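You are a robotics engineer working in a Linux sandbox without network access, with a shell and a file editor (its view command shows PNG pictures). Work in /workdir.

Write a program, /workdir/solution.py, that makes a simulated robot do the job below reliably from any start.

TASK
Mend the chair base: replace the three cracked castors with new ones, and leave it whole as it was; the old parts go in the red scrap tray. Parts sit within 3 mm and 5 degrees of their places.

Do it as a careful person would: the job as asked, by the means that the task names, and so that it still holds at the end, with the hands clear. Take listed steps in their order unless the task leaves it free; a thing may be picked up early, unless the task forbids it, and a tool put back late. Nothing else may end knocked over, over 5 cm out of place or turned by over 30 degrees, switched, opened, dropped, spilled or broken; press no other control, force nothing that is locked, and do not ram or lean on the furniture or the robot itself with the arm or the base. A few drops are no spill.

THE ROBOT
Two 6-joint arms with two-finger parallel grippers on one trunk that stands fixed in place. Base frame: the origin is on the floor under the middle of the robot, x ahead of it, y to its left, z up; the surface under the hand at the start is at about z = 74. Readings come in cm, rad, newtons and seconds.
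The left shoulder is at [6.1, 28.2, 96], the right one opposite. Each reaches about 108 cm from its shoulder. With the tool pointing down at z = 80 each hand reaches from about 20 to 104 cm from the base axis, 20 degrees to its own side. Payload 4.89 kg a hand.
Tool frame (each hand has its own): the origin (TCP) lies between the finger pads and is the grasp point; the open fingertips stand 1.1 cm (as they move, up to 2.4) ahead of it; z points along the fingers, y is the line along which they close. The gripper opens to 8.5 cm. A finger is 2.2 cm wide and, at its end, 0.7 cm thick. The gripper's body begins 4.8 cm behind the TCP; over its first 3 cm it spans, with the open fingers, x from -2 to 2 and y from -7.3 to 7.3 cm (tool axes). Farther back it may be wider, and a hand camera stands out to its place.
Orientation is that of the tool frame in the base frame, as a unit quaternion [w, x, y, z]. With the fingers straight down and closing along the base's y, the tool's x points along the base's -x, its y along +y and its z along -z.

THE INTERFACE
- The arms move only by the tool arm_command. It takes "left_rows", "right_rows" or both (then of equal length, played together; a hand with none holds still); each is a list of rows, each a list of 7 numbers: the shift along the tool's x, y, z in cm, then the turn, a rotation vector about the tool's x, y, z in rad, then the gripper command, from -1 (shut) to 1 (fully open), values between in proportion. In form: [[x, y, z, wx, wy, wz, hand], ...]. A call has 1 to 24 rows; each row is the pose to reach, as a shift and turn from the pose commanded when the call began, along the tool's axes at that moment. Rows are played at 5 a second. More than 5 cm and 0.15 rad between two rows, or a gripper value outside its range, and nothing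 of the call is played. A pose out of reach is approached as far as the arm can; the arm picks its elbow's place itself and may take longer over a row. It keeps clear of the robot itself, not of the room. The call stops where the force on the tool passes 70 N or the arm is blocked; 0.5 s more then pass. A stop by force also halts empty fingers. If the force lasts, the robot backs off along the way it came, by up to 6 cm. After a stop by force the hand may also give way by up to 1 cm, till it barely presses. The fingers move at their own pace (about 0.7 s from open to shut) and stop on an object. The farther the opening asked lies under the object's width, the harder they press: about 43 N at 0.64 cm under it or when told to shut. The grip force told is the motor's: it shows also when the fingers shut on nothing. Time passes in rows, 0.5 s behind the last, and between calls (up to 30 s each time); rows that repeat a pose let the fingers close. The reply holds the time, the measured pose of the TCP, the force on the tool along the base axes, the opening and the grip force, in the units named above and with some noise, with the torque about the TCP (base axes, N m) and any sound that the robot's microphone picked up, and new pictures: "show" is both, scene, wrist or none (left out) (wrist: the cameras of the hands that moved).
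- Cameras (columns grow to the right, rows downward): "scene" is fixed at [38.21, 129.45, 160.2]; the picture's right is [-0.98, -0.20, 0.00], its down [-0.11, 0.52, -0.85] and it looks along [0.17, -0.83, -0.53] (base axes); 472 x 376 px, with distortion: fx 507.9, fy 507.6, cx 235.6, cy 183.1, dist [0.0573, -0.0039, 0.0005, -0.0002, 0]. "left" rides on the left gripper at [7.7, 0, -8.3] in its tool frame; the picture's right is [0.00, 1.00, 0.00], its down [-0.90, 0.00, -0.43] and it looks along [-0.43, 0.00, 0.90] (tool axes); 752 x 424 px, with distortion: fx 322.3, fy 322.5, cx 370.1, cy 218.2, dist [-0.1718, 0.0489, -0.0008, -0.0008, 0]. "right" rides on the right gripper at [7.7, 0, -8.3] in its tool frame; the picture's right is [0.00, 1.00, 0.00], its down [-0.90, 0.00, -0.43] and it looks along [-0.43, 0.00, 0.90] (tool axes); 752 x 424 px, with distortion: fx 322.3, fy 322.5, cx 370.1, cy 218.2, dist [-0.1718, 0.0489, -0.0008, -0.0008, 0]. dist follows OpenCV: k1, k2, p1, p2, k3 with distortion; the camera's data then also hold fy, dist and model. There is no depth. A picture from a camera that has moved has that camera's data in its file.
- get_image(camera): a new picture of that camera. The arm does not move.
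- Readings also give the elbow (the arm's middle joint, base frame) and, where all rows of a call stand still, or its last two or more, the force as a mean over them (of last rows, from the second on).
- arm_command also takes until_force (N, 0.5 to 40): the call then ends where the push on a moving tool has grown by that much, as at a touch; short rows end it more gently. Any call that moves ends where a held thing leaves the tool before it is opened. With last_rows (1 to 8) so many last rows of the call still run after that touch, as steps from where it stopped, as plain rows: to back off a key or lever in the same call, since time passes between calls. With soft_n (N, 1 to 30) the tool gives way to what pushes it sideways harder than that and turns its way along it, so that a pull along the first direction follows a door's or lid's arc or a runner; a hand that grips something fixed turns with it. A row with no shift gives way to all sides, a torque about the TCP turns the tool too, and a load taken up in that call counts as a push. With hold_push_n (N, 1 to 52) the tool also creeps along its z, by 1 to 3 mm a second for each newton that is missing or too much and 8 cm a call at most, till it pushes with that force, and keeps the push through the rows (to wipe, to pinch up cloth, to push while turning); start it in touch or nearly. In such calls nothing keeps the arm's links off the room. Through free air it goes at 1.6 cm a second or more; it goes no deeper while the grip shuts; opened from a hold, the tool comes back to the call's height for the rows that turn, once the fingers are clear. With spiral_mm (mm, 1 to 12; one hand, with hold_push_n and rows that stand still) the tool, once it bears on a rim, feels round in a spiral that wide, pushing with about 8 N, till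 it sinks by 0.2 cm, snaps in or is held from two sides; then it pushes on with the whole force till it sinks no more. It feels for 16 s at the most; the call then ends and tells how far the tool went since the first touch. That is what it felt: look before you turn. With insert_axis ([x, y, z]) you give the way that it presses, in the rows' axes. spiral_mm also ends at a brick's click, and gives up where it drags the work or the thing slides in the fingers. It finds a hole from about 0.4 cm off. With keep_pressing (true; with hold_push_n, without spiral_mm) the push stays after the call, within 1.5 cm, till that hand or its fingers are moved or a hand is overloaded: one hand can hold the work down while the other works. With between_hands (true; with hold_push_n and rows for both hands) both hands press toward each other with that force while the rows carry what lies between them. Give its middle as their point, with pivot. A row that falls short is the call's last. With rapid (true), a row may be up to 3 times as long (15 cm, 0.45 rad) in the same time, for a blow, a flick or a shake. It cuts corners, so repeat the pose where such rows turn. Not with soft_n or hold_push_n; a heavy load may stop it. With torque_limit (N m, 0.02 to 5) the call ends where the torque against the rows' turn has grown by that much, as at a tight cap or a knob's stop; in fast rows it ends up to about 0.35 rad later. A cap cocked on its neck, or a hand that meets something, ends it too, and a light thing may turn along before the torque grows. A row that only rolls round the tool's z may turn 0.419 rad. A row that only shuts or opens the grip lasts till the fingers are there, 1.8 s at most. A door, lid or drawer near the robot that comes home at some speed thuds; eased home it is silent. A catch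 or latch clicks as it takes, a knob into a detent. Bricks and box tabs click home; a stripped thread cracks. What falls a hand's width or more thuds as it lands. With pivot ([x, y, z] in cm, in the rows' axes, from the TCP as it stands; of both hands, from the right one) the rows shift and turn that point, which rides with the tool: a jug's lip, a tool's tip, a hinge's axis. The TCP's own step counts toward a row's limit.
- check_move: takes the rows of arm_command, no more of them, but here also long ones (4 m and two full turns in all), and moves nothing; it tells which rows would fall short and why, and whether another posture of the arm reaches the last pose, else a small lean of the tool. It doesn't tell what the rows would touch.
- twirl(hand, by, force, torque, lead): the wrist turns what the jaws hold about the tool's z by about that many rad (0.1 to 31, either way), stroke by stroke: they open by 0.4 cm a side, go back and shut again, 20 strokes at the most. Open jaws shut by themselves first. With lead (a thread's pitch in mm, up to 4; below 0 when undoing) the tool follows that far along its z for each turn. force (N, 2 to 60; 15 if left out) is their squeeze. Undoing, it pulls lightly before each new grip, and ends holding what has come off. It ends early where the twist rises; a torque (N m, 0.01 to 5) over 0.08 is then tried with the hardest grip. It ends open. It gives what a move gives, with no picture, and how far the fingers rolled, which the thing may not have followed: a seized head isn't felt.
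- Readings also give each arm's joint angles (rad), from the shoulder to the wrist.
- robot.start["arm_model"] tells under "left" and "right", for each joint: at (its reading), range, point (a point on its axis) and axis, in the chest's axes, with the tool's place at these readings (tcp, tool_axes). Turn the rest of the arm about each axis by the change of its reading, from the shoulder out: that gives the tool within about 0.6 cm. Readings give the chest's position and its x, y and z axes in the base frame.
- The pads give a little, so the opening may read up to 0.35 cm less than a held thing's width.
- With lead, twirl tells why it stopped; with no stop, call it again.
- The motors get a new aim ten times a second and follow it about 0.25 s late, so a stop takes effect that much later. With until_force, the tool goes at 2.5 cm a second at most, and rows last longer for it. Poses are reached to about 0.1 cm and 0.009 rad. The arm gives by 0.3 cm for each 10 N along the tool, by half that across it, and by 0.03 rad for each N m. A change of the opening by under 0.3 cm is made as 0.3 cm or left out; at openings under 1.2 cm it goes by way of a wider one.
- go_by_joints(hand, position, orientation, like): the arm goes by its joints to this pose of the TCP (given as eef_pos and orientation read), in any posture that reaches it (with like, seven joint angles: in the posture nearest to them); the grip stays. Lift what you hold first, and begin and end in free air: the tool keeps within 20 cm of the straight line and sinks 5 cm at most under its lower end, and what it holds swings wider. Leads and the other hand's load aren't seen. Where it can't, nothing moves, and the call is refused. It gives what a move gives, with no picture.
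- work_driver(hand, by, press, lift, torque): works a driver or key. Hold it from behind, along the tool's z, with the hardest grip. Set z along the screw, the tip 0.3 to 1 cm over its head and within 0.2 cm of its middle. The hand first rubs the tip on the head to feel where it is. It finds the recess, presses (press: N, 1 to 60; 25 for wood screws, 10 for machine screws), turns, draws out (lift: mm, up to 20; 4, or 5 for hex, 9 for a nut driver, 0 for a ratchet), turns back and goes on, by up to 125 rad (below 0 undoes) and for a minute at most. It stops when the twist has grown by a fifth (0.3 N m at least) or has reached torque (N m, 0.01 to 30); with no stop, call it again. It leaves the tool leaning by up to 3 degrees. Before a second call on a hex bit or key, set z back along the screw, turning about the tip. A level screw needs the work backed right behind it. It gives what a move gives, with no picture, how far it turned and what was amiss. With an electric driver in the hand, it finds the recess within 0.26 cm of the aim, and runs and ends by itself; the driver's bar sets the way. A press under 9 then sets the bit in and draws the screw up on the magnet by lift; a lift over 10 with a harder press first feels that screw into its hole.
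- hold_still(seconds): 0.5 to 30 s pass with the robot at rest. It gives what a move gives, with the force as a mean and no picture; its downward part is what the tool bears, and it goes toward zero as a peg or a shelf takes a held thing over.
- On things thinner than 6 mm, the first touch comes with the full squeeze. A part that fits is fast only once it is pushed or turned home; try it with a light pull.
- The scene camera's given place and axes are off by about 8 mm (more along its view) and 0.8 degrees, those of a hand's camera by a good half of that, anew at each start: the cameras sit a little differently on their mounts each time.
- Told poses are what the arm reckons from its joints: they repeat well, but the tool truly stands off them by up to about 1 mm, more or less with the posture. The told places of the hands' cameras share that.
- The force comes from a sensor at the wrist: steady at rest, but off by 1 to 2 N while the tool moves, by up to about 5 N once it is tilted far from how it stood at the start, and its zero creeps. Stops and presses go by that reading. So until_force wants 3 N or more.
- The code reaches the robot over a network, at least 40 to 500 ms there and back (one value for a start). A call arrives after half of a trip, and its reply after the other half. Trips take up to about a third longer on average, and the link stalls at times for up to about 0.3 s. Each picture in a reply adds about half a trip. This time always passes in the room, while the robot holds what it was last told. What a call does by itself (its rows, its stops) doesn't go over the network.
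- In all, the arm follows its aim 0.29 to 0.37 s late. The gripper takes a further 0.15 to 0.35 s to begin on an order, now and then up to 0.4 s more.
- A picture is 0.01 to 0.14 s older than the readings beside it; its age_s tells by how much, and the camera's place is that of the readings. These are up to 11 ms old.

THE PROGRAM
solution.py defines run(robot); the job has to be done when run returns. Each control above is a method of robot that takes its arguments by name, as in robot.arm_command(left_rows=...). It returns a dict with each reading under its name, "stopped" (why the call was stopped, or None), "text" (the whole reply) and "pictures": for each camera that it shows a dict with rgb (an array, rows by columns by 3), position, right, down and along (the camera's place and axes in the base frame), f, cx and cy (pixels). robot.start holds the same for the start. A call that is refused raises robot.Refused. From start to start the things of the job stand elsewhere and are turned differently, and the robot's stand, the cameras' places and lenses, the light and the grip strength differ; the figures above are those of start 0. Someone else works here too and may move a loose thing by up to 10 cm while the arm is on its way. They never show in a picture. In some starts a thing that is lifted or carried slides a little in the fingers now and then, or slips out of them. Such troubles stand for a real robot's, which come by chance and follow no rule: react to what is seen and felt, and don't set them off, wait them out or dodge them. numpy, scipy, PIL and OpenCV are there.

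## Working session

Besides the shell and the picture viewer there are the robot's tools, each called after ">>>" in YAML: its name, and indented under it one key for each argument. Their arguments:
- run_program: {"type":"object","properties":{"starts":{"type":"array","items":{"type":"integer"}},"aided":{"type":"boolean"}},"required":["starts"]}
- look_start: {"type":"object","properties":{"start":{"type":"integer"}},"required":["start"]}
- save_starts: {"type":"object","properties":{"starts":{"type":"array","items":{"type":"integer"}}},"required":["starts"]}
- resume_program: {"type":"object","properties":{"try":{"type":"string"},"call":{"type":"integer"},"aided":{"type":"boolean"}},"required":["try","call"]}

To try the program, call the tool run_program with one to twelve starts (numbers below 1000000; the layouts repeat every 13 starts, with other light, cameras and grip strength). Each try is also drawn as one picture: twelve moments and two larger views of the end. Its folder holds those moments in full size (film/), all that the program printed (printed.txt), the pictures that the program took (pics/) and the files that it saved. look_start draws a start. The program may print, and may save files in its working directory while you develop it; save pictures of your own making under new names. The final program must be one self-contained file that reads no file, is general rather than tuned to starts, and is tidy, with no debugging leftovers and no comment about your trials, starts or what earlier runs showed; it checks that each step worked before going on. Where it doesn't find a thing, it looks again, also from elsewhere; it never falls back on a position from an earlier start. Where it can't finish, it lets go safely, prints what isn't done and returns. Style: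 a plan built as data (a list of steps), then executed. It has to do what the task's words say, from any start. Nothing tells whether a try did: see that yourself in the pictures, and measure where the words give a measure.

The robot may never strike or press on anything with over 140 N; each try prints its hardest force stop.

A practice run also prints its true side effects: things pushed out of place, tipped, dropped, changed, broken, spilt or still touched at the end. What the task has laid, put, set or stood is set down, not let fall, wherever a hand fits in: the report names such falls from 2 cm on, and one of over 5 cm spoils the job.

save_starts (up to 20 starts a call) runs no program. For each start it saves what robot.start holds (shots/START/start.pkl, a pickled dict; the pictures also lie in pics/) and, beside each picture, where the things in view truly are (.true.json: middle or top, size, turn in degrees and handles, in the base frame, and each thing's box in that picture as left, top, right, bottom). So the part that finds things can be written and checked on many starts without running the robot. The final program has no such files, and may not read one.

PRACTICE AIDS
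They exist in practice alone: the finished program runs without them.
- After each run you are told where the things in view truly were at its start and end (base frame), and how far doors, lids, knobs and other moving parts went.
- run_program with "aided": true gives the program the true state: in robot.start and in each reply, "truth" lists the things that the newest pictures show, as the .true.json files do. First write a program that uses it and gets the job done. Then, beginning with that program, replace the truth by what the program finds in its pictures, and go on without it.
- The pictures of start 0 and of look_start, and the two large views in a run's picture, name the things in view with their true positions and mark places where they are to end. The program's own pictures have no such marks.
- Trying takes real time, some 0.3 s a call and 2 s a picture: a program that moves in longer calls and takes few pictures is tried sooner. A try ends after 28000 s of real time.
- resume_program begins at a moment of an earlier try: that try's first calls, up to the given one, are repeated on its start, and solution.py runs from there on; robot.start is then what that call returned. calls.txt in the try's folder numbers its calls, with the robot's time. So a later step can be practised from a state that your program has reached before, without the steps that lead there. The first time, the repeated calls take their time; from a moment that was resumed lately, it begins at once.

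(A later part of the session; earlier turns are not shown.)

```bash
cd /workdir && cat src/d_arm.py src/e_plan.py
```

```text
# ------------------------------------------------------------------- the arms

UPPER_ARM, FOREARM, WRIST_ASIDE, WRIST_AHEAD, WRIST_TO_TOOL = 42.5, 39.2, 13.4, 10.0, 24.2
CAMERA, CAMERA_AXIS = np.array([7.7, 0, -8.3]), np.array([-0.43, 0, 0.903])
TRUNK = box((-10, -52, 0), (18, 52, 103))
HAND_BALLS = np.array([(0, -2, -6.9, 2.3), (0, 2, -6.9, 2.3), (0, 0, -11.2, 4.5), (0, 0, -15, 4.7), (0, 0, -20, 5),
                       (0, 0, -26, 5), (-4, 0, -10.2, 2.7), (5, 0, -12, 2.3),
                       (8.3, -1.1, -9.9, 2.5), (8.3, 1.1, -9.9, 2.5)])
CASTOR_BALLS = np.array([(2.2 * np.cos(a), y, 2.2 * np.sin(a), 0.3)
                         for y in (-2.05, 0, 2.05) for a in np.radians(range(0, 360, 30))]
                        + [(-TRAIL, 0, z, radius) for z, radius in ((-1.5, 0.9), (-2.5, 0.9), (-4, 0.55), (-5, 0.55))])


def fingertip(opening):
    """How far the fingertips stand ahead of the tool's origin."""
    return np.sqrt(5.715 ** 2 - (opening / 2 - 0.49) ** 2) - 3.2


def hand_balls(opening, grasp=None):
    """The hand, and the castor that it holds in this grasp, in the tool frame."""
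    half, tip = opening / 2, fingertip(opening)
    finger = [(0.75, half + 0.35, tip - 0.35, 0.42), (0.6, half + 0.5, tip - 1.3, 0.58),
              (0.55, half + 0.6, tip - 2.3, 0.68), (0.5, half + 0.7, tip - 3.3, 0.78),
              (1.0, half + 0.7, tip - 4.6, 1.0), (0.6, half + 2.4, tip - 5.3, 1.15),
              (1.0, half / 2 + 1.0, tip - 6.6, 1.0), (0.6, half / 2 + 4.2, tip - 7.2, 1.15)]
    fingers = [(a * x, b * y, z, radius) for x, y, z, radius in finger for a in (-1, 1) for b in (-1, 1)]
    load = [] if grasp is None else placed_balls(inv(grasp), CASTOR_BALLS)
    return np.array([*HAND_BALLS, *fingers, *load])


def hand_parts(opening, grasp=None):
    """What the fingers, and the castor that they hold in this grasp, hide from the hand's camera."""
    half, tip = opening / 2, fingertip(opening)
    pad = [(1.2, half - 0.2, tip), (1.2, half + 1, tip), (1.3, half - 0.2, tip - 4), (1.3, half + 1.8, tip - 4)]
    link = [(1.6, half, tip - 4), (1.6, half + 2.6, tip - 4.7), (1.8, half / 2, tip - 6.5), (1.6, half + 3.5, tip - 6.5)]
    pieces = [np.array([(a * x, side * y, z) for x, y, z in piece for a in (-1, 1)])
              for piece in (pad, link) for side in (-1, 1)]
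    if grasp is not None:
        pieces += [placed(inv(grasp), 1.1 * part.points) for part in SHAPES["new"].parts]
    return [Part(points, "dark") for points in pieces]


def line(start, end, stride=1.0):
    """Poses along the straight way, without the first."""
    step = between(start, end)
    count = int(max(norm(step[:3]) / stride, norm(step[3:]) / 6)) + 1
    return np.array([nudged(start, step * number / count) for number in range(1, count + 1)])


def raised(pose, height):
    return shift(z=height) @ pose


class Arm:
    """One arm: its geometry, its last readings and the calls that move it."""

    def __init__(self, robot, hand):
        self.robot, self.hand, self.reply = robot, hand, robot.start
        self.side = 1 if hand == "left" else -1
        self.shoulder = np.add(robot.start["chest position"], robot.start["arm_model"][hand]["point"][0])
        x, y, z = self.shoulder - (0, WRIST_ASIDE * self.side, 0)
        self.parked = shift(x + 32, y, z + 44) @ DOWN
        self.other_arm = [Solid(shift(x, -y, z + 25), (10.5, 10.5, 35), 10.5),
                          Solid(shift(x + 20, -y - 6 * self.side, z + 58), (27, 16, 20))]
        self.eye = Eye(robot.start["pictures"][hand])
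        self.opening = FULL_OPENING     # as last ordered
        self.arrived = self.pose        # where the last planned way ended
        self.grasp = None               # the tool's pose in the frame of the castor that it holds

    def reading(self, name):
        return np.array(self.reply[f"{self.hand}_{name}"], float)

    @property
    def pose(self):
        pose = shift(*self.reading("eef_pos"))
        pose[:3, :3] = Rotation.from_quat(np.roll(self.reading("orientation"), -1)).as_matrix()
        return pose

    @property
    def width(self):
        return min(float(self.reading("grip_width")), FULL_OPENING)

    def angles(self, tools):
        """For a stack of tool poses: the shoulder's swing and the wrist's pitch, bend and roll."""
        x, y, _ = (tools[:, :3, 3] - WRIST_TO_TOOL * tools[:, :3, 2] - self.shoulder).T
        swing = np.arctan2(y, x) + self.side * np.arcsin(WRIST_ASIDE / np.maximum(np.hypot(x, y), WRIST_ASIDE))
        local = Rotation.from_euler("z", -swing[:, None]) * Rotation.from_matrix((tools @ DOWN)[:, :3, :3])
        return np.degrees(np.c_[swing, local.as_euler("YXZ")])

    def posture(self, tools):
        """For a stack of tool poses: the strain (1 and more is out of reach), and balls round wrist and forearm."""
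        angles = self.angles(tools)
        swing, pitch = np.radians(angles[:, :1]), np.radians(angles[:, 1:2])
        out = np.c_[np.cos(swing), np.sin(swing), 0 * swing]
        wrist = tools[:, :3, 3] - WRIST_TO_TOOL * tools[:, :3, 2]
        knuckle = wrist - WRIST_AHEAD * (np.cos(pitch) * out - np.sin(pitch) * UP)
        cuff = knuckle + self.side * WRIST_ASIDE * np.cross(UP, out)
        ahead, above = ((cuff - self.shoulder) * out).sum(axis=1), cuff[:, 2] - self.shoulder[2]
        stretch = np.hypot(ahead, above)
        lift = np.arctan2(above, ahead) + np.arccos(np.clip(
            (stretch ** 2 + UPPER_ARM ** 2 - FOREARM ** 2) / (2 * stretch * UPPER_ARM), -1, 1))
        elbow = self.shoulder + UPPER_ARM * (np.cos(lift)[:, None] * out + np.sin(lift)[:, None] * UP)
        centres = [(wrist + knuckle) / 2, *np.linspace(knuckle, cuff, 4)[:3], *np.linspace(cuff, elbow, 8)[:6]]
        balls = np.dstack([np.stack(centres, axis=1), np.full((len(tools), len(centres)), 5.0)])
        twists = ramp(abs(angles[:, 1:] + (15, 0, 0)), np.array([55, 42, 155]), np.array([85, 62, 170]))
        strain = np.max([ramp(stretch, 74, 80), ramp(stretch, 26, 18), ramp(ahead, 16, 8),
                         ramp(norm((wrist - self.shoulder)[:, :2], axis=1), 28, 21), *twists.T], axis=0)
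        return strain, balls

    def room(self, tools, balls, solids, top):
        """For a stack of tool poses: the gap that hand and arm leave; -9 where the arm can't take the pose."""
        strain, links = self.posture(tools)
        hand = placed_balls(tools, balls)
        body, forearm = hand[:, :len(HAND_BALLS), None], links[:, None, 5:]
        folded = (norm(body[..., :3] - forearm[..., :3], axis=-1) - body[..., 3]).min(axis=(1, 2)) < 5.5
        whole = np.concatenate([hand, links], axis=1)
        over_bench = (whole[..., 2] - whole[..., 3]).min(axis=1) - top
        gaps = np.minimum(clearance(whole, solids + self.other_arm), 2.5 * over_bench)
        return np.where((strain >= 1) | folded, -9.0, gaps)

    def sweep(self, start, end, stride):
        """Poses along the straight way, with the wrist's joints turning evenly."""
        first, last = self.angles(np.array([start, end]))
        count = int(max(norm(end[:3, 3] - start[:3, 3]) / stride, abs(last - first).sum() / 7)) + 1
        poses = []
        for part in np.arange(1, count + 1) / count:
            swing, pitch, bend, roll = first + part * (last - first)
            place = start[:3, 3] + part * (end[:3, 3] - start[:3, 3])
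            poses.append(shift(*place) @ spin(z=swing) @ spin(y=pitch) @ spin(x=bend) @ spin(z=roll) @ DOWN)
        return np.array(poses)

    def command(self, steps, **options):
        """Play steps (cm and degrees in the base's axes), each counted from where the call begins."""
        axes, grip = self.pose[:3, :3], 2 * self.opening / FULL_OPENING - 1
        rows = [np.r_[step[:3] @ axes, np.radians(step[3:]) @ axes, grip].tolist() for step in steps]
        try:
            self.reply = self.robot.arm_command(**{f"{self.hand}_rows": rows}, **options)
        except self.robot.Refused as refusal:
            raise Setback(f"a move was refused: {refusal}") from refusal
        if "left the tool" in str(self.reply["stopped"]) or self.grasp is not None and self.width < 4.0:
            raise Setback("the castor slipped out of the fingers")

    def follow(self, poses, **options):
        """Go through poses that lie a row apart; False if something stopped the arm."""
        if self.grasp is not None:      # a castor may have slid and stand out farther than reckoned
            options.setdefault("until_force", 12)
        for first in range(0, len(poses), 24):
            some, start = poses[first:first + 24], self.pose
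            self.command([between(start, pose) for pose in some], **options)
            if self.reply["stopped"] or not close(self.pose, some[-1], 1.0, 2.5):
                return False
        return True

    def go(self, *legs, **options):
        """Follow the legs of a way; an arm that is held up goes back as it came."""
        trail = [self.pose]
        for poses in legs:
            trail += [*poses, poses[-1], poses[-1]]
            if not self.follow(poses, **options):
                reached = np.argmin([norm(between(self.pose, pose)) for pose in trail])
                self.follow([*line(self.pose, trail[reached]), *trail[:reached][::-1]])
                raise HeldUp(f"the {self.hand} arm was held up on its way")

    def settle(self, pose):
        """Take out what is left between the tool and a pose close by."""
        for _ in range(2):
            if not close(self.pose, pose, 0.08, 0.4):
                self.go([*line(self.pose, pose), pose])

    def feel(self, step):
        """Shift the ordered place a little; the mean force there."""
        self.command([np.r_[step, 0, 0, 0]] * 4)
        return self.reading("mean force" if f"{self.hand}_mean force" in self.reply else "force")

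    def nudge(self, rise=0.0, force=(0.0, 0.0)):
        """Feel up or down while giving way sideways to a force."""
        return self.feel([*np.clip(force[:2], -10, 10) / 100, rise])

    def grip(self, opening):
        self.opening = opening
        self.command([np.zeros(6)] * 2)

    def shot(self):
        picture = self.robot.get_image(camera=self.hand)["pictures"][self.hand]
        return Shot(picture, self.eye, self.pose, hand_parts(self.width, self.grasp))


# -------------------------------------------------------------- planning moves
# A grasp is the tool's pose in the castor's frame, a goal a pose that the
# castor may be given.  Both come as Choices with a cost.

Choice = namedtuple("Choice", "pose cost")
Move = namedtuple("Move", "arm castor grasp goal")

GAPE = 6.2          # the fingers' opening on the way to a castor and from it
STANDOFF = 7.0      # how far short of a grasp the hand stops to look
LEAST_GAP, BERTH, WIDE_BERTH = 0.25, 1.5, 4.0
EDGE_BERTH = 17.0   # how far inside the bench's near edge castors are carried


def across_wheels(side, tilt, azimuth):
    """The fingers close on the treads, slanting in from one face toward the stem's side."""
    return spin(y=azimuth) @ spin(z=90 * side) @ spin(y=-90 - tilt) @ spin(z=180) @ shift(z=-0.5)


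def by_one_wheel(side, tilt, azimuth):
    """The fingertips close on the tread of the nearer wheel only, and so miss the stem wherever it is."""
    out = 0.95 + 0.85 * np.cos(np.radians(tilt)) + 1.1 * abs(np.sin(np.radians(tilt)))
    return shift(y=side * out) @ across_wheels(side, tilt, azimuth) @ shift(z=-0.8)


def by_faces(lean, flip, back):
    """The fingers close along the axle, near the stem's line."""
    return shift(-0.8, 0, -0.3) @ spin(y=-lean) @ DOWN @ spin(z=flip) @ shift(z=-back)


def shows_stem(grasp):
    x, _, z = placed(grasp, CAMERA)[0]
    return not -75 < np.degrees(np.arctan2(-x, z)) < 50


FACE_GRASPS = [Choice(by_faces(lean, flip, 0.8), abs(lean - 25) / 50 + flip / 180)
               for lean in range(-125, 126, 15) for flip in (0, 180)]
TREAD_GRASPS = [Choice(across_wheels(side, tilt, azimuth), abs(tilt - 40) / 40 + abs(azimuth - 32) / 60)
                for side in (-1, 1) for tilt in (20, 30, 40, 48) for azimuth in (24, 36, 48, 60)]
FITTING_GRASPS = TREAD_GRASPS + [grasp for grasp in FACE_GRASPS if shows_stem(grasp.pose)]
ALL_GRASPS = (
    TREAD_GRASPS + [Choice(grasp.pose, 0.3) for grasp in FACE_GRASPS]
    + [Choice(across_wheels(side, tilt, azimuth + turn), 0.3 + abs(tilt) / 120) for side in (-1, 1)
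       for tilt in range(-30, 61, 15) for azimuth in (24, 40, 55, 68) for turn in (0, 180)]
    + [Choice(by_one_wheel(side, tilt, azimuth), 1.2 + abs(tilt) / 200) for side in (-1, 1)
       for tilt in range(-90, 91, 15) for azimuth in range(0, 360, 15)])
PRESSING_GRASPS = [by_faces(0, flip, 0) for flip in (0, 180)]


def resting_poses(*costs):
    """The ways in which a castor lies still on a level surface: flat, on rims and stem, on rims and barrel."""
    kinds = zip((FLAT, ON_RIMS, ON_BARREL), (HALF_AXLE, WHEEL_RADIUS, WHEEL_RADIUS), costs)
    return [Choice(raised(way, height), cost) for ways, height, cost in kinds for way in ways]


class Planner:
    """Chooses hands, grasps and ways that keep clear of what the world holds."""

    def __init__(self, world, arms):
        self.world, self.arms = world, arms
        self.failed = []        # tool poses that were tried in vain
        self.berth = BERTH      # the gap kept when crossing over things

    def is_clear(self, arm, start, poses, balls, solids, gap=LEAST_GAP):
        """Whether a way keeps the gap, or at least gets no tighter than where it starts."""
        room = arm.room(np.array([start, *poses]), balls, solids, self.world.top)
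        return room[-1] > -9 and room[1:].min() >= min(gap, room[0] - 0.1)

    def turning_points(self, arm, pose, height, nearest, balls, solids):
        """Where a way from a pose may turn level: no nearer than some x, right above, or toward the shoulder."""
        rise = max(self.world.top + height - pose[2, 3], 0.0)
        home = (arm.shoulder - pose[:3, 3])[:2]
        asides = (max(nearest - pose[0, 3], 0.0), 0.0), (0.0, 0.0), tuple(0.8 * rise * home / norm(home))
        for aside in dict.fromkeys(asides):
            point, gap = shift(*aside, rise) @ pose, 0.8 if any(aside) else LEAST_GAP
            if (arm.room(point[None], balls, solids, self.world.top) >= self.berth
                    and self.is_clear(arm, pose, line(pose, point), balls, solids, gap)):
                yield point

    def route(self, arm, start, end, balls, solids, loaded=False):
        """Up, across and down, as low as is clear, and with a load away from the bench's edge: legs, or None."""
        if arm.room(end[None], balls, solids, self.world.top) < 0:
            return None
        nearest = self.world.bench.near + EDGE_BERTH if loaded and not close(start, end, 12.0, 180) else 0.0
        for height in (10, 13, 16, 20, 25, 31, 38):
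            points = [self.turning_points(arm, pose, height, nearest, balls, solids) for pose in (start, end)]
            for up, down in product(*points):
                across = arm.sweep(up, down, 3.0)
                if self.is_clear(arm, up, across, balls, solids, self.berth):
                    legs = line(start, up, 2.0), across, line(down, end, 2.0)
                    return [leg for first, leg in zip((start, up, down), legs) if not close(first, leg[-1], 0.05, 0.3)]
        return None

    def way_out(self, arm, start, end, balls, solids, loaded=True):
        """A route that begins with a short, low slide, which may lead from under something."""
        slides = [shift(z=0.8)] + [shift(*placed(spin(z=yaw), np.array([far, 0, 0.8]))[0])
                                   for far in (2.5, 5, 8) for yaw in range(0, 360, 45)]
        for slide in slides:
            poses = line(start, slide @ start, 0.5)
            if self.is_clear(arm, start, poses, balls, solids):
                legs = self.route(arm, poses[-1], end, balls, solids, loaded)
                if legs is not None:
                    return [poses, *legs]
        return None

    def costs(self, arm, tools, solids):
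        """What speaks against each pose as one to grip or let go in; inf where the arm can't."""
        result = np.full(len(tools), np.inf)
        strain = np.maximum(arm.posture(tools)[0], arm.posture(raised(tools, 4.0))[0])
        room = np.where(strain < 1, 9.0, -9.0)
        for opening, back in ((GAPE, 0), (4.8, 0), (GAPE, 2), (GAPE, 4.5), (GAPE, STANDOFF)):
            left = room > LEAST_GAP
            if left.any():
                gaps = arm.room(tools[left] @ shift(z=-back), hand_balls(opening), solids, self.world.top)
                room[left] = np.minimum(room[left], gaps)
        for index in np.flatnonzero(room > LEAST_GAP):
            tried = sum(close(tools[index], pose, 3.0, 25) for pose in self.failed)
            result[index] = strain[index] + 2 * ramp(room[index], 1.0, LEAST_GAP) + 2 * tried
        return result

    def pairings(self, arm, castor, grasps, goals):
        """(cost, move) for the better ways to bring a castor in one of these grasps to one of the goals."""
        if not grasps or not goals:
            return []
        tools = (np.array([g.pose for g in goals]) @ np.array([[g.pose] for g in grasps])).reshape(-1, 4, 4)
        prices = np.add.outer([g.cost for g in grasps], [g.cost for g in goals]).ravel()
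        order = np.flatnonzero(tools[:, 2, 2] < -0.15)
        order = order[np.argsort(prices[order])][:40000]
        strain = arm.posture(tools[order])[0] if len(order) else np.zeros(0)
        order, least = order[strain < 1], (prices[order] + strain)[strain < 1]
        order, least = order[np.argsort(least)], np.sort(least)
        solids, found = self.world.obstacles(castor), []
        for first in range(0, min(len(order), 12000), 200):
            if len(found) > 5 and (first > 3000 or min(cost for cost, _ in found) < least[first]):
                break
            batch = order[first:first + 200]
            for index, cost in zip(batch, prices[batch] + self.costs(arm, tools[batch], solids)):
                if cost < np.inf:
                    grasp, goal = divmod(index, len(goals))
                    found.append((cost, Move(arm, castor, grasps[grasp].pose, goals[goal].pose)))
        return found

    def moves(self, castors, grasps, goals):
        """Moves that take one of the castors to one of the goals, the best first."""
        found = []
        for arm, castor in product(self.arms, castors):
            costs = self.costs(arm, castor.pose @ np.array([g.pose for g in grasps]), self.world.obstacles(castor))
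            possible = [Choice(grasp.pose, grasp.cost + cost) for grasp, cost in zip(grasps, costs) if cost < np.inf]
            found += self.pairings(arm, castor, possible, goals)
        blocked = []
        for _, move in sorted(found, key=lambda entry: entry[0]):
            tool = move.castor.pose @ move.grasp
            if sum(np.array_equal(tool, pose) for pose in blocked) > 1:
                continue
            if self.is_passable(move):
                yield move
            else:
                blocked.append(tool)

    def is_passable(self, move):
        arm, tool = move.arm, move.castor.pose @ move.grasp
        if self.route(arm, arm.parked, tool @ shift(z=-STANDOFF), hand_balls(GAPE), self.world.obstacles()) is None:
            return False
        if any(socket.castor is move.castor for socket in self.world.sockets):
            tool = raised(tool, STEM_LENGTH + 0.6)
        return self.way_out(arm, tool, self.hover(move.goal) @ move.grasp, hand_balls(5.0, move.grasp),
                            self.world.obstacles(move.castor)) is not None

    def hover(self, goal):
        """Where a castor waits for a last look before it is lowered to a goal."""
        return raised(goal, STEM_LENGTH + 1.8 if goal[2, 3] > self.world.top + SOCKET_TOP else 7.5)

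    def socket_goals(self, socket):
        return [Choice(socket.seat(socket.heading + turn), abs(turn) / 600) for turn in range(-170, 181, 10)]

    def tray_goals(self):
        """Poses on the tray's floor; its corners come first, which leaves room for the next castor."""
        tray = self.world.props["tray"]
        rests = [Choice(shift(x, y, TRAY_FLOOR) @ pose, cost) for pose, cost in resting_poses(0.6, 0.0, 0.6)
                 for x in np.arange(-5, 5.1, 1.0) for y in np.arange(-8.4, 8.5, 1.2)]
        local, costs = map(np.array, zip(*rests))
        balls = placed_balls(local, CASTOR_BALLS)
        inside = (abs(balls[..., :2]) + balls[..., 3:] < np.subtract(TRAY_HALF, 1.0)).all(axis=(1, 2))
        middle = placed(local, np.array([[0, 0, -1.5]]))[:, 0, :2]
        costs = costs + 3 - 0.15 * abs(balls[..., :2]).min(axis=1).sum(axis=1) - 0.2 * abs(middle).sum(axis=1)
        poses = tray.pose @ local[inside]
        gaps = clearance(placed_balls(poses, CASTOR_BALLS), self.world.obstacles(tray))
        return [Choice(pose, cost) for pose, cost, gap in zip(poses, costs[inside], gaps) if gap > 0.7]

    def bench_goals(self, castor):
        """Poses in which a castor can be laid down on free parts of the bench."""
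        world = self.world
        spots = np.dstack([MAP_X, MAP_Y, np.full_like(MAP_X, world.top + 4), 0 * MAP_X])[:, :, None]
        free = np.minimum(clearance(spots, world.obstacles(castor)), 15.0) * world.on_bench(MAP_X, MAP_Y, 9)
        detour = np.hypot(MAP_X - castor.place[0], MAP_Y - castor.place[1]) + abs(MAP_X - 55)
        return [Choice(shift(x, y, world.top) @ pose, cost + 0.2 * rank)
                for rank, (x, y) in enumerate(peaks((free > 9) * (free - detour / 20), 1.0, 10.0, 6))
                for pose, cost in resting_poses(0.0, 1.5, 2.5)]
```

```bash
cd /workdir && cat src/a_shapes.py src/c_world.py
```

```text
"""Mend the chair base: scrap its cracked castors and press new ones in.

The hand cameras fit shape models to the base, the castors, the tray and what
stands in the way.  From that a plan is built as a list of steps and carried
out; a step that meets a setback is taken up again after a fresh look.

Lengths are in cm, forces in N, and poses are 4 x 4 matrices in the base frame.
"""
from collections import namedtuple
from contextlib import suppress
from copy import copy
from itertools import islice, product

import cv2
import numpy as np
from numpy.linalg import inv, norm
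from scipy.ndimage import map_coordinates
from scipy.optimize import least_squares
from scipy.spatial.transform import Rotation

UP = np.array([0.0, 0.0, 1.0])
BENCH_ABOUT = 74.0      # first guess of the bench's height; the pictures refine it
FULL_OPENING = 8.5

WHEEL_RADIUS = 2.5
HALF_AXLE = 2.35
TRAIL = 2.0             # from the stem's line to the axle
STEM_TIP = 5.5          # from the axle's height down to the stem's tip
STEM_LENGTH = 2.2
LEG_LENGTH = 23.6       # from the hub's axis to a socket
SOCKET_TOP = 8.5
TRAY_HALF = (9.0, 12.0)
TRAY_FLOOR = 0.4


class Setback(Exception):
    """A step did not go as expected."""


class HeldUp(Setback):
    """An arm did not get to where it was sent."""


# ------------------------------------------------------------------ geometry

def shift(x=0.0, y=0.0, z=0.0):
    pose = np.eye(4)
    pose[:3, 3] = x, y, z
    return pose


def spin(x=0.0, y=0.0, z=0.0):
    """A turn, given as a rotation vector in degrees."""
    pose = np.eye(4)
    pose[:3, :3] = cv2.Rodrigues(np.radians([x, y, z]))[0]
    return pose


def nudged(pose, step):
    """The pose shifted by step[:3] and turned on the spot by step[3:] degrees."""
    result = spin(*step[3:]) @ pose
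    result[:3, 3] = pose[:3, 3] + step[:3]
    return result


def between(first, second):
    """The step that takes one pose to another, as nudged wants it."""
    turn = Rotation.from_matrix(second[:3, :3] @ first[:3, :3].T)
    return np.r_[second[:3, 3] - first[:3, 3], turn.as_rotvec(degrees=True)]


def close(first, second, distance, degrees):
    step = between(first, second)
    return norm(step[:3]) < distance and norm(step[3:]) < degrees


def placed(pose, points):
    """Points of a frame in its parent's; works on stacks of poses too."""
    return points @ np.swapaxes(pose[..., :3, :3], -1, -2) + pose[..., None, :3, 3]


def heading(pose):
    return np.degrees(np.arctan2(pose[1, 0], pose[0, 0]))


def wrapped(degrees):
    return (degrees + 180.0) % 360.0 - 180.0


def ramp(value, zero, one):
    return np.clip((value - zero) / (one - zero), 0.0, 1.0)


DOWN = spin(y=180)


# -------------------------------------------------------------------- shapes
# A Part is a convex piece as the cameras see it; side orders the parts of a
# castor along its axle.  A Solid is a box with rounded upright edges that the
# arms keep clear of.

Part = namedtuple("Part", "points colour side", defaults=[0.0])
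Solid = namedtuple("Solid", "pose half radius", defaults=[0.0])
Shape = namedtuple("Shape", "parts solids reach")


def outline(radius, low, high, edge):
    """(radius, height) along the side of a piece with rounded edges."""
    if not edge:
        return [(radius, low), (radius, high)]
    cut = 0.293 * edge
    return [(radius - edge, low), (radius - cut, low + cut), (radius, low + edge),
            (radius, high - edge), (radius - cut, high - cut), (radius - edge, high)]


def drum(radius, low, high, edge=0.0):
    angle = np.linspace(0, 2 * np.pi, 36, endpoint=False)
    return np.vstack([np.c_[r * np.cos(angle), r * np.sin(angle), np.full(36, z)]
                      for r, z in outline(radius, low, high, edge)])


def corners(solid):
    return placed(solid.pose, np.array(list(product((-1, 1), repeat=3))) * solid.half)


def castor_shape(colour, cap, edge):
    """Origin in the middle of the axle (y); the stem lies at -x and points along -z."""
    axle, stem = spin(x=-90), shift(x=-TRAIL)
    hood = [(-2, -2.67), (0.1, -2.67), (1.93, -1.52), (1.4, 1.03), (-1, 1.03), (-2, -0.6)]
    parts = [Part(placed(stem, drum(0.55, -STEM_TIP, -3.0, 0.15)), "steel"),
             Part(placed(stem, drum(0.88, -3.02, -0.7)), "dark"),
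             Part(np.array([(x, y, z) for x, z in hood for y in (-0.7, 0.7)]), "dark")]
    for side in (-1, 1):
        wheel = placed(axle, drum(WHEEL_RADIUS, 0.75, HALF_AXLE, edge))
        disc = placed(axle, drum(cap, HALF_AXLE, HALF_AXLE))
        parts += [Part(wheel * (1, side, 1), colour, side * 1.6),
                  Part(disc * (1, side, 1), "cap", side * 3.1)]
    solids = [Solid(axle, (WHEEL_RADIUS, WHEEL_RADIUS, HALF_AXLE), WHEEL_RADIUS),
              Solid(stem @ shift(z=-3.1), (0.9, 0.9, 2.4), 0.9)]
    return Shape(parts, solids, 6.6)


def base_shape():
    """Origin on the bench under the hub."""
    parts = [Part(drum(3.4, 2.4, 6.9), "dark")]
    solids = [Solid(shift(z=3.8), (3.6, 3.6, 3.8), 3.6), Solid(shift(z=8.7), (2.2, 2.2, 1.1), 2.2),
              Solid(shift(z=0.3), (7.0, 7.0, 0.3), 7.0)]
    leg = np.array([(x, side * y, z) for x, low, high in ((3.0, 2.46, 6.7), (22.0, 5.86, 8.04))
                    for y, z in outline(1.56, low, high, 0.43) for side in (-1, 1)])
    for number in range(5):
        out = spin(z=72 * number)
        end = out @ shift(x=LEG_LENGTH)
        parts += [Part(placed(out, leg), "dark"),
                  Part(placed(end, drum(1.645, 5.57, SOCKET_TOP, 0.1)), "dark")]
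        solids += [Solid(out @ shift(12.5, 0, 6.3) @ spin(y=-4), (9.6, 1.56, 1.1)),
                   Solid(out @ shift(12.5, 0, 5.25) @ spin(y=-10), (9.6, 1.56, 1.1)),
                   Solid(end @ shift(z=7.05), (1.65, 1.65, 1.45), 1.65)]
    parts += [Part(drum(3.0, 7.16, 7.61, 0.1), "red"), Part(drum(2.16, 8.55, 9.72, 0.15), "red")]
    return Shape(parts, solids, 30.0)


def tray_shape():
    x, y = TRAY_HALF
    walls = [Solid(shift(side * (x - 0.15), 0, 2.75), (0.15, y, 2.75)) for side in (-1, 1)]
    walls += [Solid(shift(0, side * (y - 0.15), 2.75), (x, 0.15, 2.75)) for side in (-1, 1)]
    posts = [drum(1.0, 0.1, 5.5, 0.4)[::3] + (a * (x - 1.05), b * (y - 1.05), 0) for a in (-1, 1) for b in (-1, 1)]
    return Shape([Part(np.vstack(posts), "red")], walls, 22.0)


def slab_shape(solid, colour, reach):
    return Shape([Part(corners(solid), colour)], [solid], reach)


CASTORS = ("new", "cracked")
NUMBERS = {"new": 5, "tray": 1, "block": 1, "cracked": 3}
SHAPES = {
    "new": castor_shape("blue", 1.62, 0.35),
    "cracked": castor_shape("grey", 0.8, 0.1),
    "base": base_shape(),
    "tray": tray_shape(),
    "block": slab_shape(Solid(shift(z=1.4), (12.5, 3.5, 1.4)), "wood", 20.0),
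    "leaflet": slab_shape(Solid(spin(y=-62) @ shift(15, 0, -0.2), (15, 21, 0.2)), "paper", 36.0),
}


class Thing:
    def __init__(self, kind, pose):
        self.kind, self.pose = kind, pose
        self.parts, self.solids, self.reach = SHAPES[kind]

    @property
    def place(self):
        return self.pose[:3, 3]

    @property
    def level(self):
        """Seen from above, a thing hides those of a lower level."""
        return self.place[2] + (SOCKET_TOP if self.kind == "base" else 0.0)


def solids_of(things):
    return [solid._replace(pose=thing.pose @ solid.pose) for thing in things for solid in thing.solids]


def box(low, high):
    return Solid(shift(*np.add(low, high) / 2), np.subtract(high, low) / 2)


def placed_balls(pose, balls):
    """Balls are rows of x, y, z and radius."""
    centres = placed(pose, balls[:, :3])
    return np.concatenate([centres, np.broadcast_to(balls[:, 3:], (*centres.shape[:-1], 1))], axis=-1)


def clearance(balls, solids):
    """The least gap between a set of balls and the solids; works on stacks of sets too."""
    centres, radii = balls.reshape(-1, 4)[:, :3].T, balls[..., 3]
    least = np.full(radii.size, 99.0)
    for pose, half, radius in solids:
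        x, y, z = abs(pose[:3, :3].T @ (centres - pose[:3, 3:])) - np.reshape(half, (3, 1))
        x, y = x + radius, y + radius
        across = np.sqrt(np.maximum(x, 0) ** 2 + np.maximum(y, 0) ** 2) + np.minimum(np.maximum(x, y), 0) - radius
        gap = np.sqrt(np.maximum(across, 0) ** 2 + np.maximum(z, 0) ** 2) + np.minimum(np.maximum(across, z), 0)
        least = np.minimum(least, gap)
    return (least.reshape(radii.shape) - radii).min(axis=-1)

# ------------------------------------------------------- what is on the bench

AGREEMENT = {"base": 0.55, "tray": 0.55, "block": 0.6, "new": 0.55, "cracked": 0.3}
EDGE_SHARE = {"new": 0.42, "cracked": 0.28}
FLAT = [spin(z=yaw) @ spin(x=side) for side in (90, -90) for yaw in range(0, 360, 30)]
ON_RIMS = [spin(z=yaw) @ spin(y=51) for yaw in range(0, 360, 30)]
ON_BARREL = [spin(z=yaw) @ spin(y=-111) for yaw in range(0, 360, 30)]
ANY_WAY = [spin(z=yaw) @ spin(x=lean) @ spin(y=tilt)
           for yaw in range(0, 360, 30) for lean in (-45, 0, 45) for tilt in range(0, 360, 60)]

Bench = namedtuple("Bench", "near far right left")


class Socket:
    """The end of a leg: where its hole is, what sits in it and whether that is pressed home."""

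    def __init__(self, number, base):
        self.number, self.base = number, base
        self.castor, self.fast, self.heading = None, False, 0.0

    @property
    def mouth(self):
        return (self.base.pose @ spin(z=72 * self.number) @ shift(LEG_LENGTH, 0, SOCKET_TOP))[:3, 3]

    @property
    def mended(self):
        return self.holds("new") and self.fast

    def holds(self, kind):
        return self.castor is not None and self.castor.kind == kind

    def seat(self, yaw):
        """The pose of a castor that sits home with this heading."""
        return shift(*self.mouth) @ spin(z=yaw) @ shift(TRAIL, 0, STEM_TIP - STEM_LENGTH)


class World:
    """What the pictures have shown so far."""

    def __init__(self):
        self.base, self.held, self.bench = None, None, None
        self.sockets, self.loose, self.props = [], [], {}
        self.strayed = {}       # props no longer seen in their places, which the arms avoid all the same

    @property
    def top(self):
        return self.base.place[2] if self.base else BENCH_ABOUT

    @property
    def scene(self):
        things = [self.base, *self.props.values(), *self.loose, *(socket.castor for socket in self.sockets)]
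        return [thing for thing in things if thing]

    @property
    def missing(self):
        """The kinds of which fewer are known than there are."""
        known = [thing.kind for thing in (*self.scene, self.held) if thing]
        return [kind for kind, number in NUMBERS.items() if known.count(kind) < number]

    def in_tray(self, castor):
        if "tray" not in self.props:
            return False
        x, y, z = placed(inv(self.props["tray"].pose), castor.place)[0]
        return abs(x) < TRAY_HALF[0] - 1.5 and abs(y) < TRAY_HALF[1] - 1.5 and z < 6.5

    def scrapped(self, castor):
        return castor.kind == "cracked" and self.in_tray(castor)

    def lying_about(self, kind):
        return [castor for castor in self.loose if castor.kind == kind and not self.scrapped(castor)]

    def on_bench(self, x, y, margin):
        near, far, right, left = self.bench
        return (x > near + margin) & (x < far - margin) & (y > right + margin) & (y < left - margin)

    def obstacles(self, without=None):
        """What the arms keep clear of: the things, the trunk, and whatever stands round the bench."""
        things = self.scene + [prop for kind, prop in self.strayed.items() if kind not in self.props]
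        solids = solids_of(thing for thing in things if thing is not without) + [TRUNK]
        if self.bench:
            near, far, right, left = self.bench
            high = self.top + 27
            solids += [box((far + 3, -200, 0), (200, 200, high + 20)), box((near + 8, left + 12, 0), (200, 200, high)),
                       box((near + 8, -200, 0), (200, right - 12, high))]
        return solids

    def votes(self, shots, colours, height, ignored):
        layers = [sum(shot.share[colour] for colour in colours) for shot in shots]
        return from_above(shots, layers, [shot.beside(ignored) for shot in shots], self.top + height)

    def find_base(self, shots):
        """Look for a small red knob with five dark legs round it."""
        red, _ = self.votes(shots, ["red"], 8.5, [])
        for x, y in peaks(disc_mean(red, 2.5) - 1.5 * disc_mean(red, 6.0), 0.1, 6.0, 5):
            base = Thing("base", shift(x, y, BENCH_ABOUT))
            matcher = Matcher(base, shots, [])
            base.pose = matcher.search([base.pose @ spin(z=yaw) for yaw in range(0, 72, 4)], ON_BENCH * 1.5, 2)
            if matcher.in_view > 0.6 and matcher.agreement(base.pose) > AGREEMENT["base"]:
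                self.base = base
                self.sockets = [Socket(number, base) for number in range(5)]
                return True
        return False

    def calibrate(self, shots):
        """The base, seen from many sides, gives its own pose and the cameras' mounts."""
        eyes = list(dict.fromkeys(shot.eye for shot in shots))
        leeway = {self.base: (2, 2, 1, 0, 0, 3)}
        fit_edges(shots, [self.base], leeway, (14, 8, 4), eyes)
        self.read_sockets(shots)
        fit_edges(shots, self.scene, leeway, (3, 2), eyes)
        taken = [socket for socket in self.sockets if socket.castor]
        headings = np.array([self.measure_heading(socket, shots) for socket in taken])
        for socket, own in zip(taken, headings):
            others = wrapped(headings - own)
            socket.heading = own + np.median(others[abs(others) < 8])
            socket.castor.pose, socket.fast = socket.seat(socket.heading), True

    def measure_heading(self, socket, shots):
        fit_edges(shots, self.scene, {socket.castor: (0.3, 0.3, 0.1, 0, 0, 8)}, (6, 3, 2))
        return heading(socket.castor.pose)

    def read_sockets(self, shots):
        """Tell what stands in each socket in view, unless a castor is known to be fast in it."""
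        for socket in self.sockets:
            if socket.fast:
                continue
            before, socket.castor, readings = socket.castor, None, []
            for kind in set(CASTORS) & set(self.missing):
                castor = Thing(kind, socket.seat(socket.heading))
                matcher = Matcher(castor, shots, self.scene)
                if matcher.in_view > 1.2:
                    castor.pose = max(map(socket.seat, socket.heading + np.arange(0, 360, 6)), key=matcher.score)
                    _, share = fit_edges(shots, [*self.scene, castor], {castor: (0.1, 0.1, 0.1, 0, 0, 5)}, (4, 2))
                    lead = matcher.agreement(castor.pose) - AGREEMENT[kind]
                    castor.pose = socket.seat(heading(castor.pose))
                    readings.append((lead, castor) if lead > -0.2 and share > EDGE_SHARE[kind] else (-np.inf, None))
            _, socket.castor = max(readings, key=lambda reading: reading[0], default=(0.0, before))

    def map_bench(self, shots):
        """Find the edges of the bench top round the base, and the foot of the leaflet on it."""
        plain, _ = self.votes(shots, ["bench"], 0.0, self.scene)
        plain = cv2.erode((plain > 0.7).astype(np.uint8), np.ones((5, 5), np.uint8))
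        _, patches = cv2.connectedComponents(plain)
        under_base = np.hypot(MAP_X - self.base.place[0], MAP_Y - self.base.place[1]) < LEG_LENGTH
        top = np.isin(patches, patches[under_base & (plain > 0)])
        lengthwise, crosswise = np.ma.array(MAP_X, mask=~top), np.ma.array(MAP_Y, mask=~top)
        self.bench = Bench(np.percentile(lengthwise.min(axis=1).compressed(), 20) - 1.5,
                           np.percentile(lengthwise.max(axis=1).compressed(), 80) + 1.5,
                           np.percentile(crosswise.min(axis=0).compressed(), 20) - 1.5,
                           np.percentile(crosswise.max(axis=0).compressed(), 80) + 1.5)

        light, seen = from_above(shots, [shot.colour.min(axis=2) for shot in shots],
                                 [shot.beside(self.scene) for shot in shots], self.top)
        behind, before = np.roll(light, -2, axis=1), np.roll(light, 1, axis=1)
        foot = ramp(behind - before, 0.1, 0.3) * (behind > 0.8) * (np.roll(seen, 1, axis=1) > 0.9)
        foot = (foot * self.on_bench(MAP_X, MAP_Y, 0) * (MAP_X > self.base.place[0])).astype(np.float32)
        lines = []
        for yaw in range(-30, 31):
            dx, dy = np.round(42 * 16 * spin(z=yaw)[:2, 1]).astype(int)
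            line = cv2.line(np.zeros((87, 87), np.float32), (688 - dx, 688 - dy), (688 + dx, 688 + dy), 1, 1, 8, 4)
            _, best, _, cell = cv2.minMaxLoc(cv2.filter2D(foot, -1, line / line.sum()))
            lines.append((best, cell, yaw))
        best, cell, yaw = max(lines)
        if best > 0.45:
            place = MAP_CORNER + MAP_CELL * np.array(cell)
            self.props["leaflet"] = Thing("leaflet", shift(*place, self.top) @ spin(z=yaw))

    def confirm(self, thing, shots):
        """Whether a thing lies about where it is thought to, which is then refined; None if the shots can't tell."""
        matcher, before = Matcher(thing, shots, self.scene), thing.pose
        is_castor = thing.kind in CASTORS
        if matcher.in_view < (0.5 if is_castor else 0.15):
            return None
        least = -0.3 if self.scrapped(thing) else AGREEMENT[thing.kind]     # the tray tints what lies in it
        if matcher.agreement(before) > least - 0.45:
            leeway, spans = ((0.3, 0.3, 0, 0, 0, 0), (6, 3)) if is_castor else ((0.5, 0.5, 0, 0, 0, 3), (10, 5, 3))
            _, share = fit_edges(shots, list(dict.fromkeys([*self.scene, thing])), {thing: leeway}, spans)
            if matcher.agreement(thing.pose) > least - 0.25 * (share > 0.5):
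                return True
        thing.pose = before
        return False

    def find_prop(self, kind, shots):
        votes, _ = self.votes(shots, [SHAPES[kind].parts[0].colour], 2.5, self.scene)
        best = AGREEMENT[kind]
        for x, y in peaks(disc_mean(votes * self.on_bench(MAP_X, MAP_Y, 0), 12.0), 0.1, 12.0, 5):
            thing = Thing(kind, shift(x, y, self.top))
            seeds = [thing.pose @ spin(z=yaw) for yaw in range(0, 180, 10)]
            for _ in range(2):
                matcher = Matcher(thing, shots, self.scene)
                thing.pose = matcher.search(seeds, ON_BENCH * (2, 2, 0, 0, 0, 6))
                seeds = [thing.pose]
            if matcher.in_view > 0.9 and self.confirm(thing, shots) and matcher.agreement(thing.pose) > best:
                best, self.props[kind] = matcher.agreement(thing.pose), thing

    def find_castors(self, kind, shots):
        """Add the castors of a kind that the shots show, the likeliest first, till none is missing."""
        colours, least = (["blue"], 0.2) if kind == "new" else (["warm", "dark"], 0.4)
        known = [thing for thing in self.scene if thing.kind not in ("tray", "block")]
        inside, maps = self.on_bench(MAP_X, MAP_Y, 0 if kind == "new" else 4), {}
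        for height in (2.8, 4.2, 5.6):
            votes, seen = self.votes(shots, colours, height, known)
            maps[height] = disc_mean(votes * (seen > 1.5), 2.5) * inside
        for x, y in peaks(np.max(list(maps.values()), axis=0), least, 4.0, 8):
            if kind not in self.missing:
                return
            height = max(maps, key=lambda height: maps[height][(MAP_X == x) & (MAP_Y == y)])
            castor = Thing(kind, shift(x, y, self.top + height))
            if self.find_wheels(castor, shots) and self.find_stem(castor, shots) and self.could_lie(castor):
                self.loose.append(castor)

    def find_wheels(self, castor, shots):
        """Fit a castor's wheels near its place; whether anything like them is there."""
        matcher = Matcher(castor, shots, self.scene)
        if matcher.in_view < 1.2:
            return False
        spots = shift(*castor.place), shift(*castor.place[:2], self.top + HALF_AXLE)
        flat = matcher.search([spot @ way for spot in spots for way in FLAT], ON_BENCH * STRIDES, 4)
        castor.pose = matcher.climb(flat, STRIDES * (1, 1, 1, 0, 0, 0), 3)
        matcher = Matcher(castor, shots, self.scene)
        castor.pose = max(matcher.stem_ways(castor.pose), key=matcher.score)
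        spot = spots[0]
        for _ in range(3):
            if matcher.agreement(castor.pose) < 0.85:
                leaning = matcher.search([spot @ way for way in ANY_WAY], STRIDES, 4)
                castor.pose = max(castor.pose, *matcher.stem_ways(leaning), key=matcher.score)
                if close(spot, shift(*castor.place), 0.7, 1):
                    break
                spot = shift(*castor.place)
        apart = all(norm(castor.place - other.place) > 4.0 for other in self.loose)
        return apart and matcher.agreement(castor.pose) > AGREEMENT[castor.kind] - 0.45

    def find_stem(self, castor, shots):
        """Settle on which side the stem lies; whether the whole then looks like a castor."""
        self.polish(castor, shots)
        matcher, fits = Matcher(castor, shots, self.scene), []
        for way in matcher.stem_ways(castor.pose):
            castor.pose = way
            support, share = self.polish(castor, shots)
            fits.append((matcher.score(castor.pose) + 2 * support, share, castor.pose))
        _, share, castor.pose = max(fits, key=lambda fit: fit[0])
        return share > EDGE_SHARE[castor.kind] and matcher.agreement(castor.pose) > AGREEMENT[castor.kind] - 0.3

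    def polish(self, castor, shots):
        """Fit a castor to the edges; one that lies about flat is taken to lie quite flat."""
        scene = [*self.scene, castor]
        fit_edges(shots, scene, {castor: (0.5, 0.5, 0.5, 10, 10, 10)}, (6, 3))
        axle = castor.pose[:3, 1] * np.sign(castor.pose[2, 1])
        if axle[2] > np.cos(np.radians(7)):
            sunk = self.top + HALF_AXLE - castor.place[2]
            castor.pose = nudged(castor.pose, np.r_[0, 0, sunk * (sunk > -0.25), np.degrees(np.cross(axle, UP))])
            fit_edges(shots, scene, {castor: (0.3, 0.3, 0, 0, 0, 10)}, (4,))
        return fit_edges(shots, scene, {castor: (0.1, 0.1, 0, 0, 0, 2)}, (2,), stems=True)

    def could_lie(self, castor):
        """A loose castor rests on something and is sunk into nothing."""
        ground = box((0, -200, 0), (200, 200, self.top))
        gap = clearance(placed_balls(castor.pose, CASTOR_BALLS), solids_of(self.scene) + [ground])
        rests = -1.0 < gap < (3.5 if "block" in self.missing else 1.0)
        return rests and self.on_bench(*castor.place[:2], 0) and castor.place[2] > self.top + 1.8

    def update(self, shots, trusted=()):
        """Drop the loose things that are no longer in their places, and look for what is missing."""
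        def is_gone(thing):
            return thing not in trusted and self.confirm(thing, shots) is False

        for kind in ("tray", "block"):
            if kind in self.props and is_gone(self.props[kind]):
                self.strayed[kind] = self.props.pop(kind)
        self.loose = [castor for castor in self.loose if not is_gone(castor)]
        self.read_sockets(shots)
        for kind in self.missing:
            (self.find_castors if kind in CASTORS else self.find_prop)(kind, shots)
```

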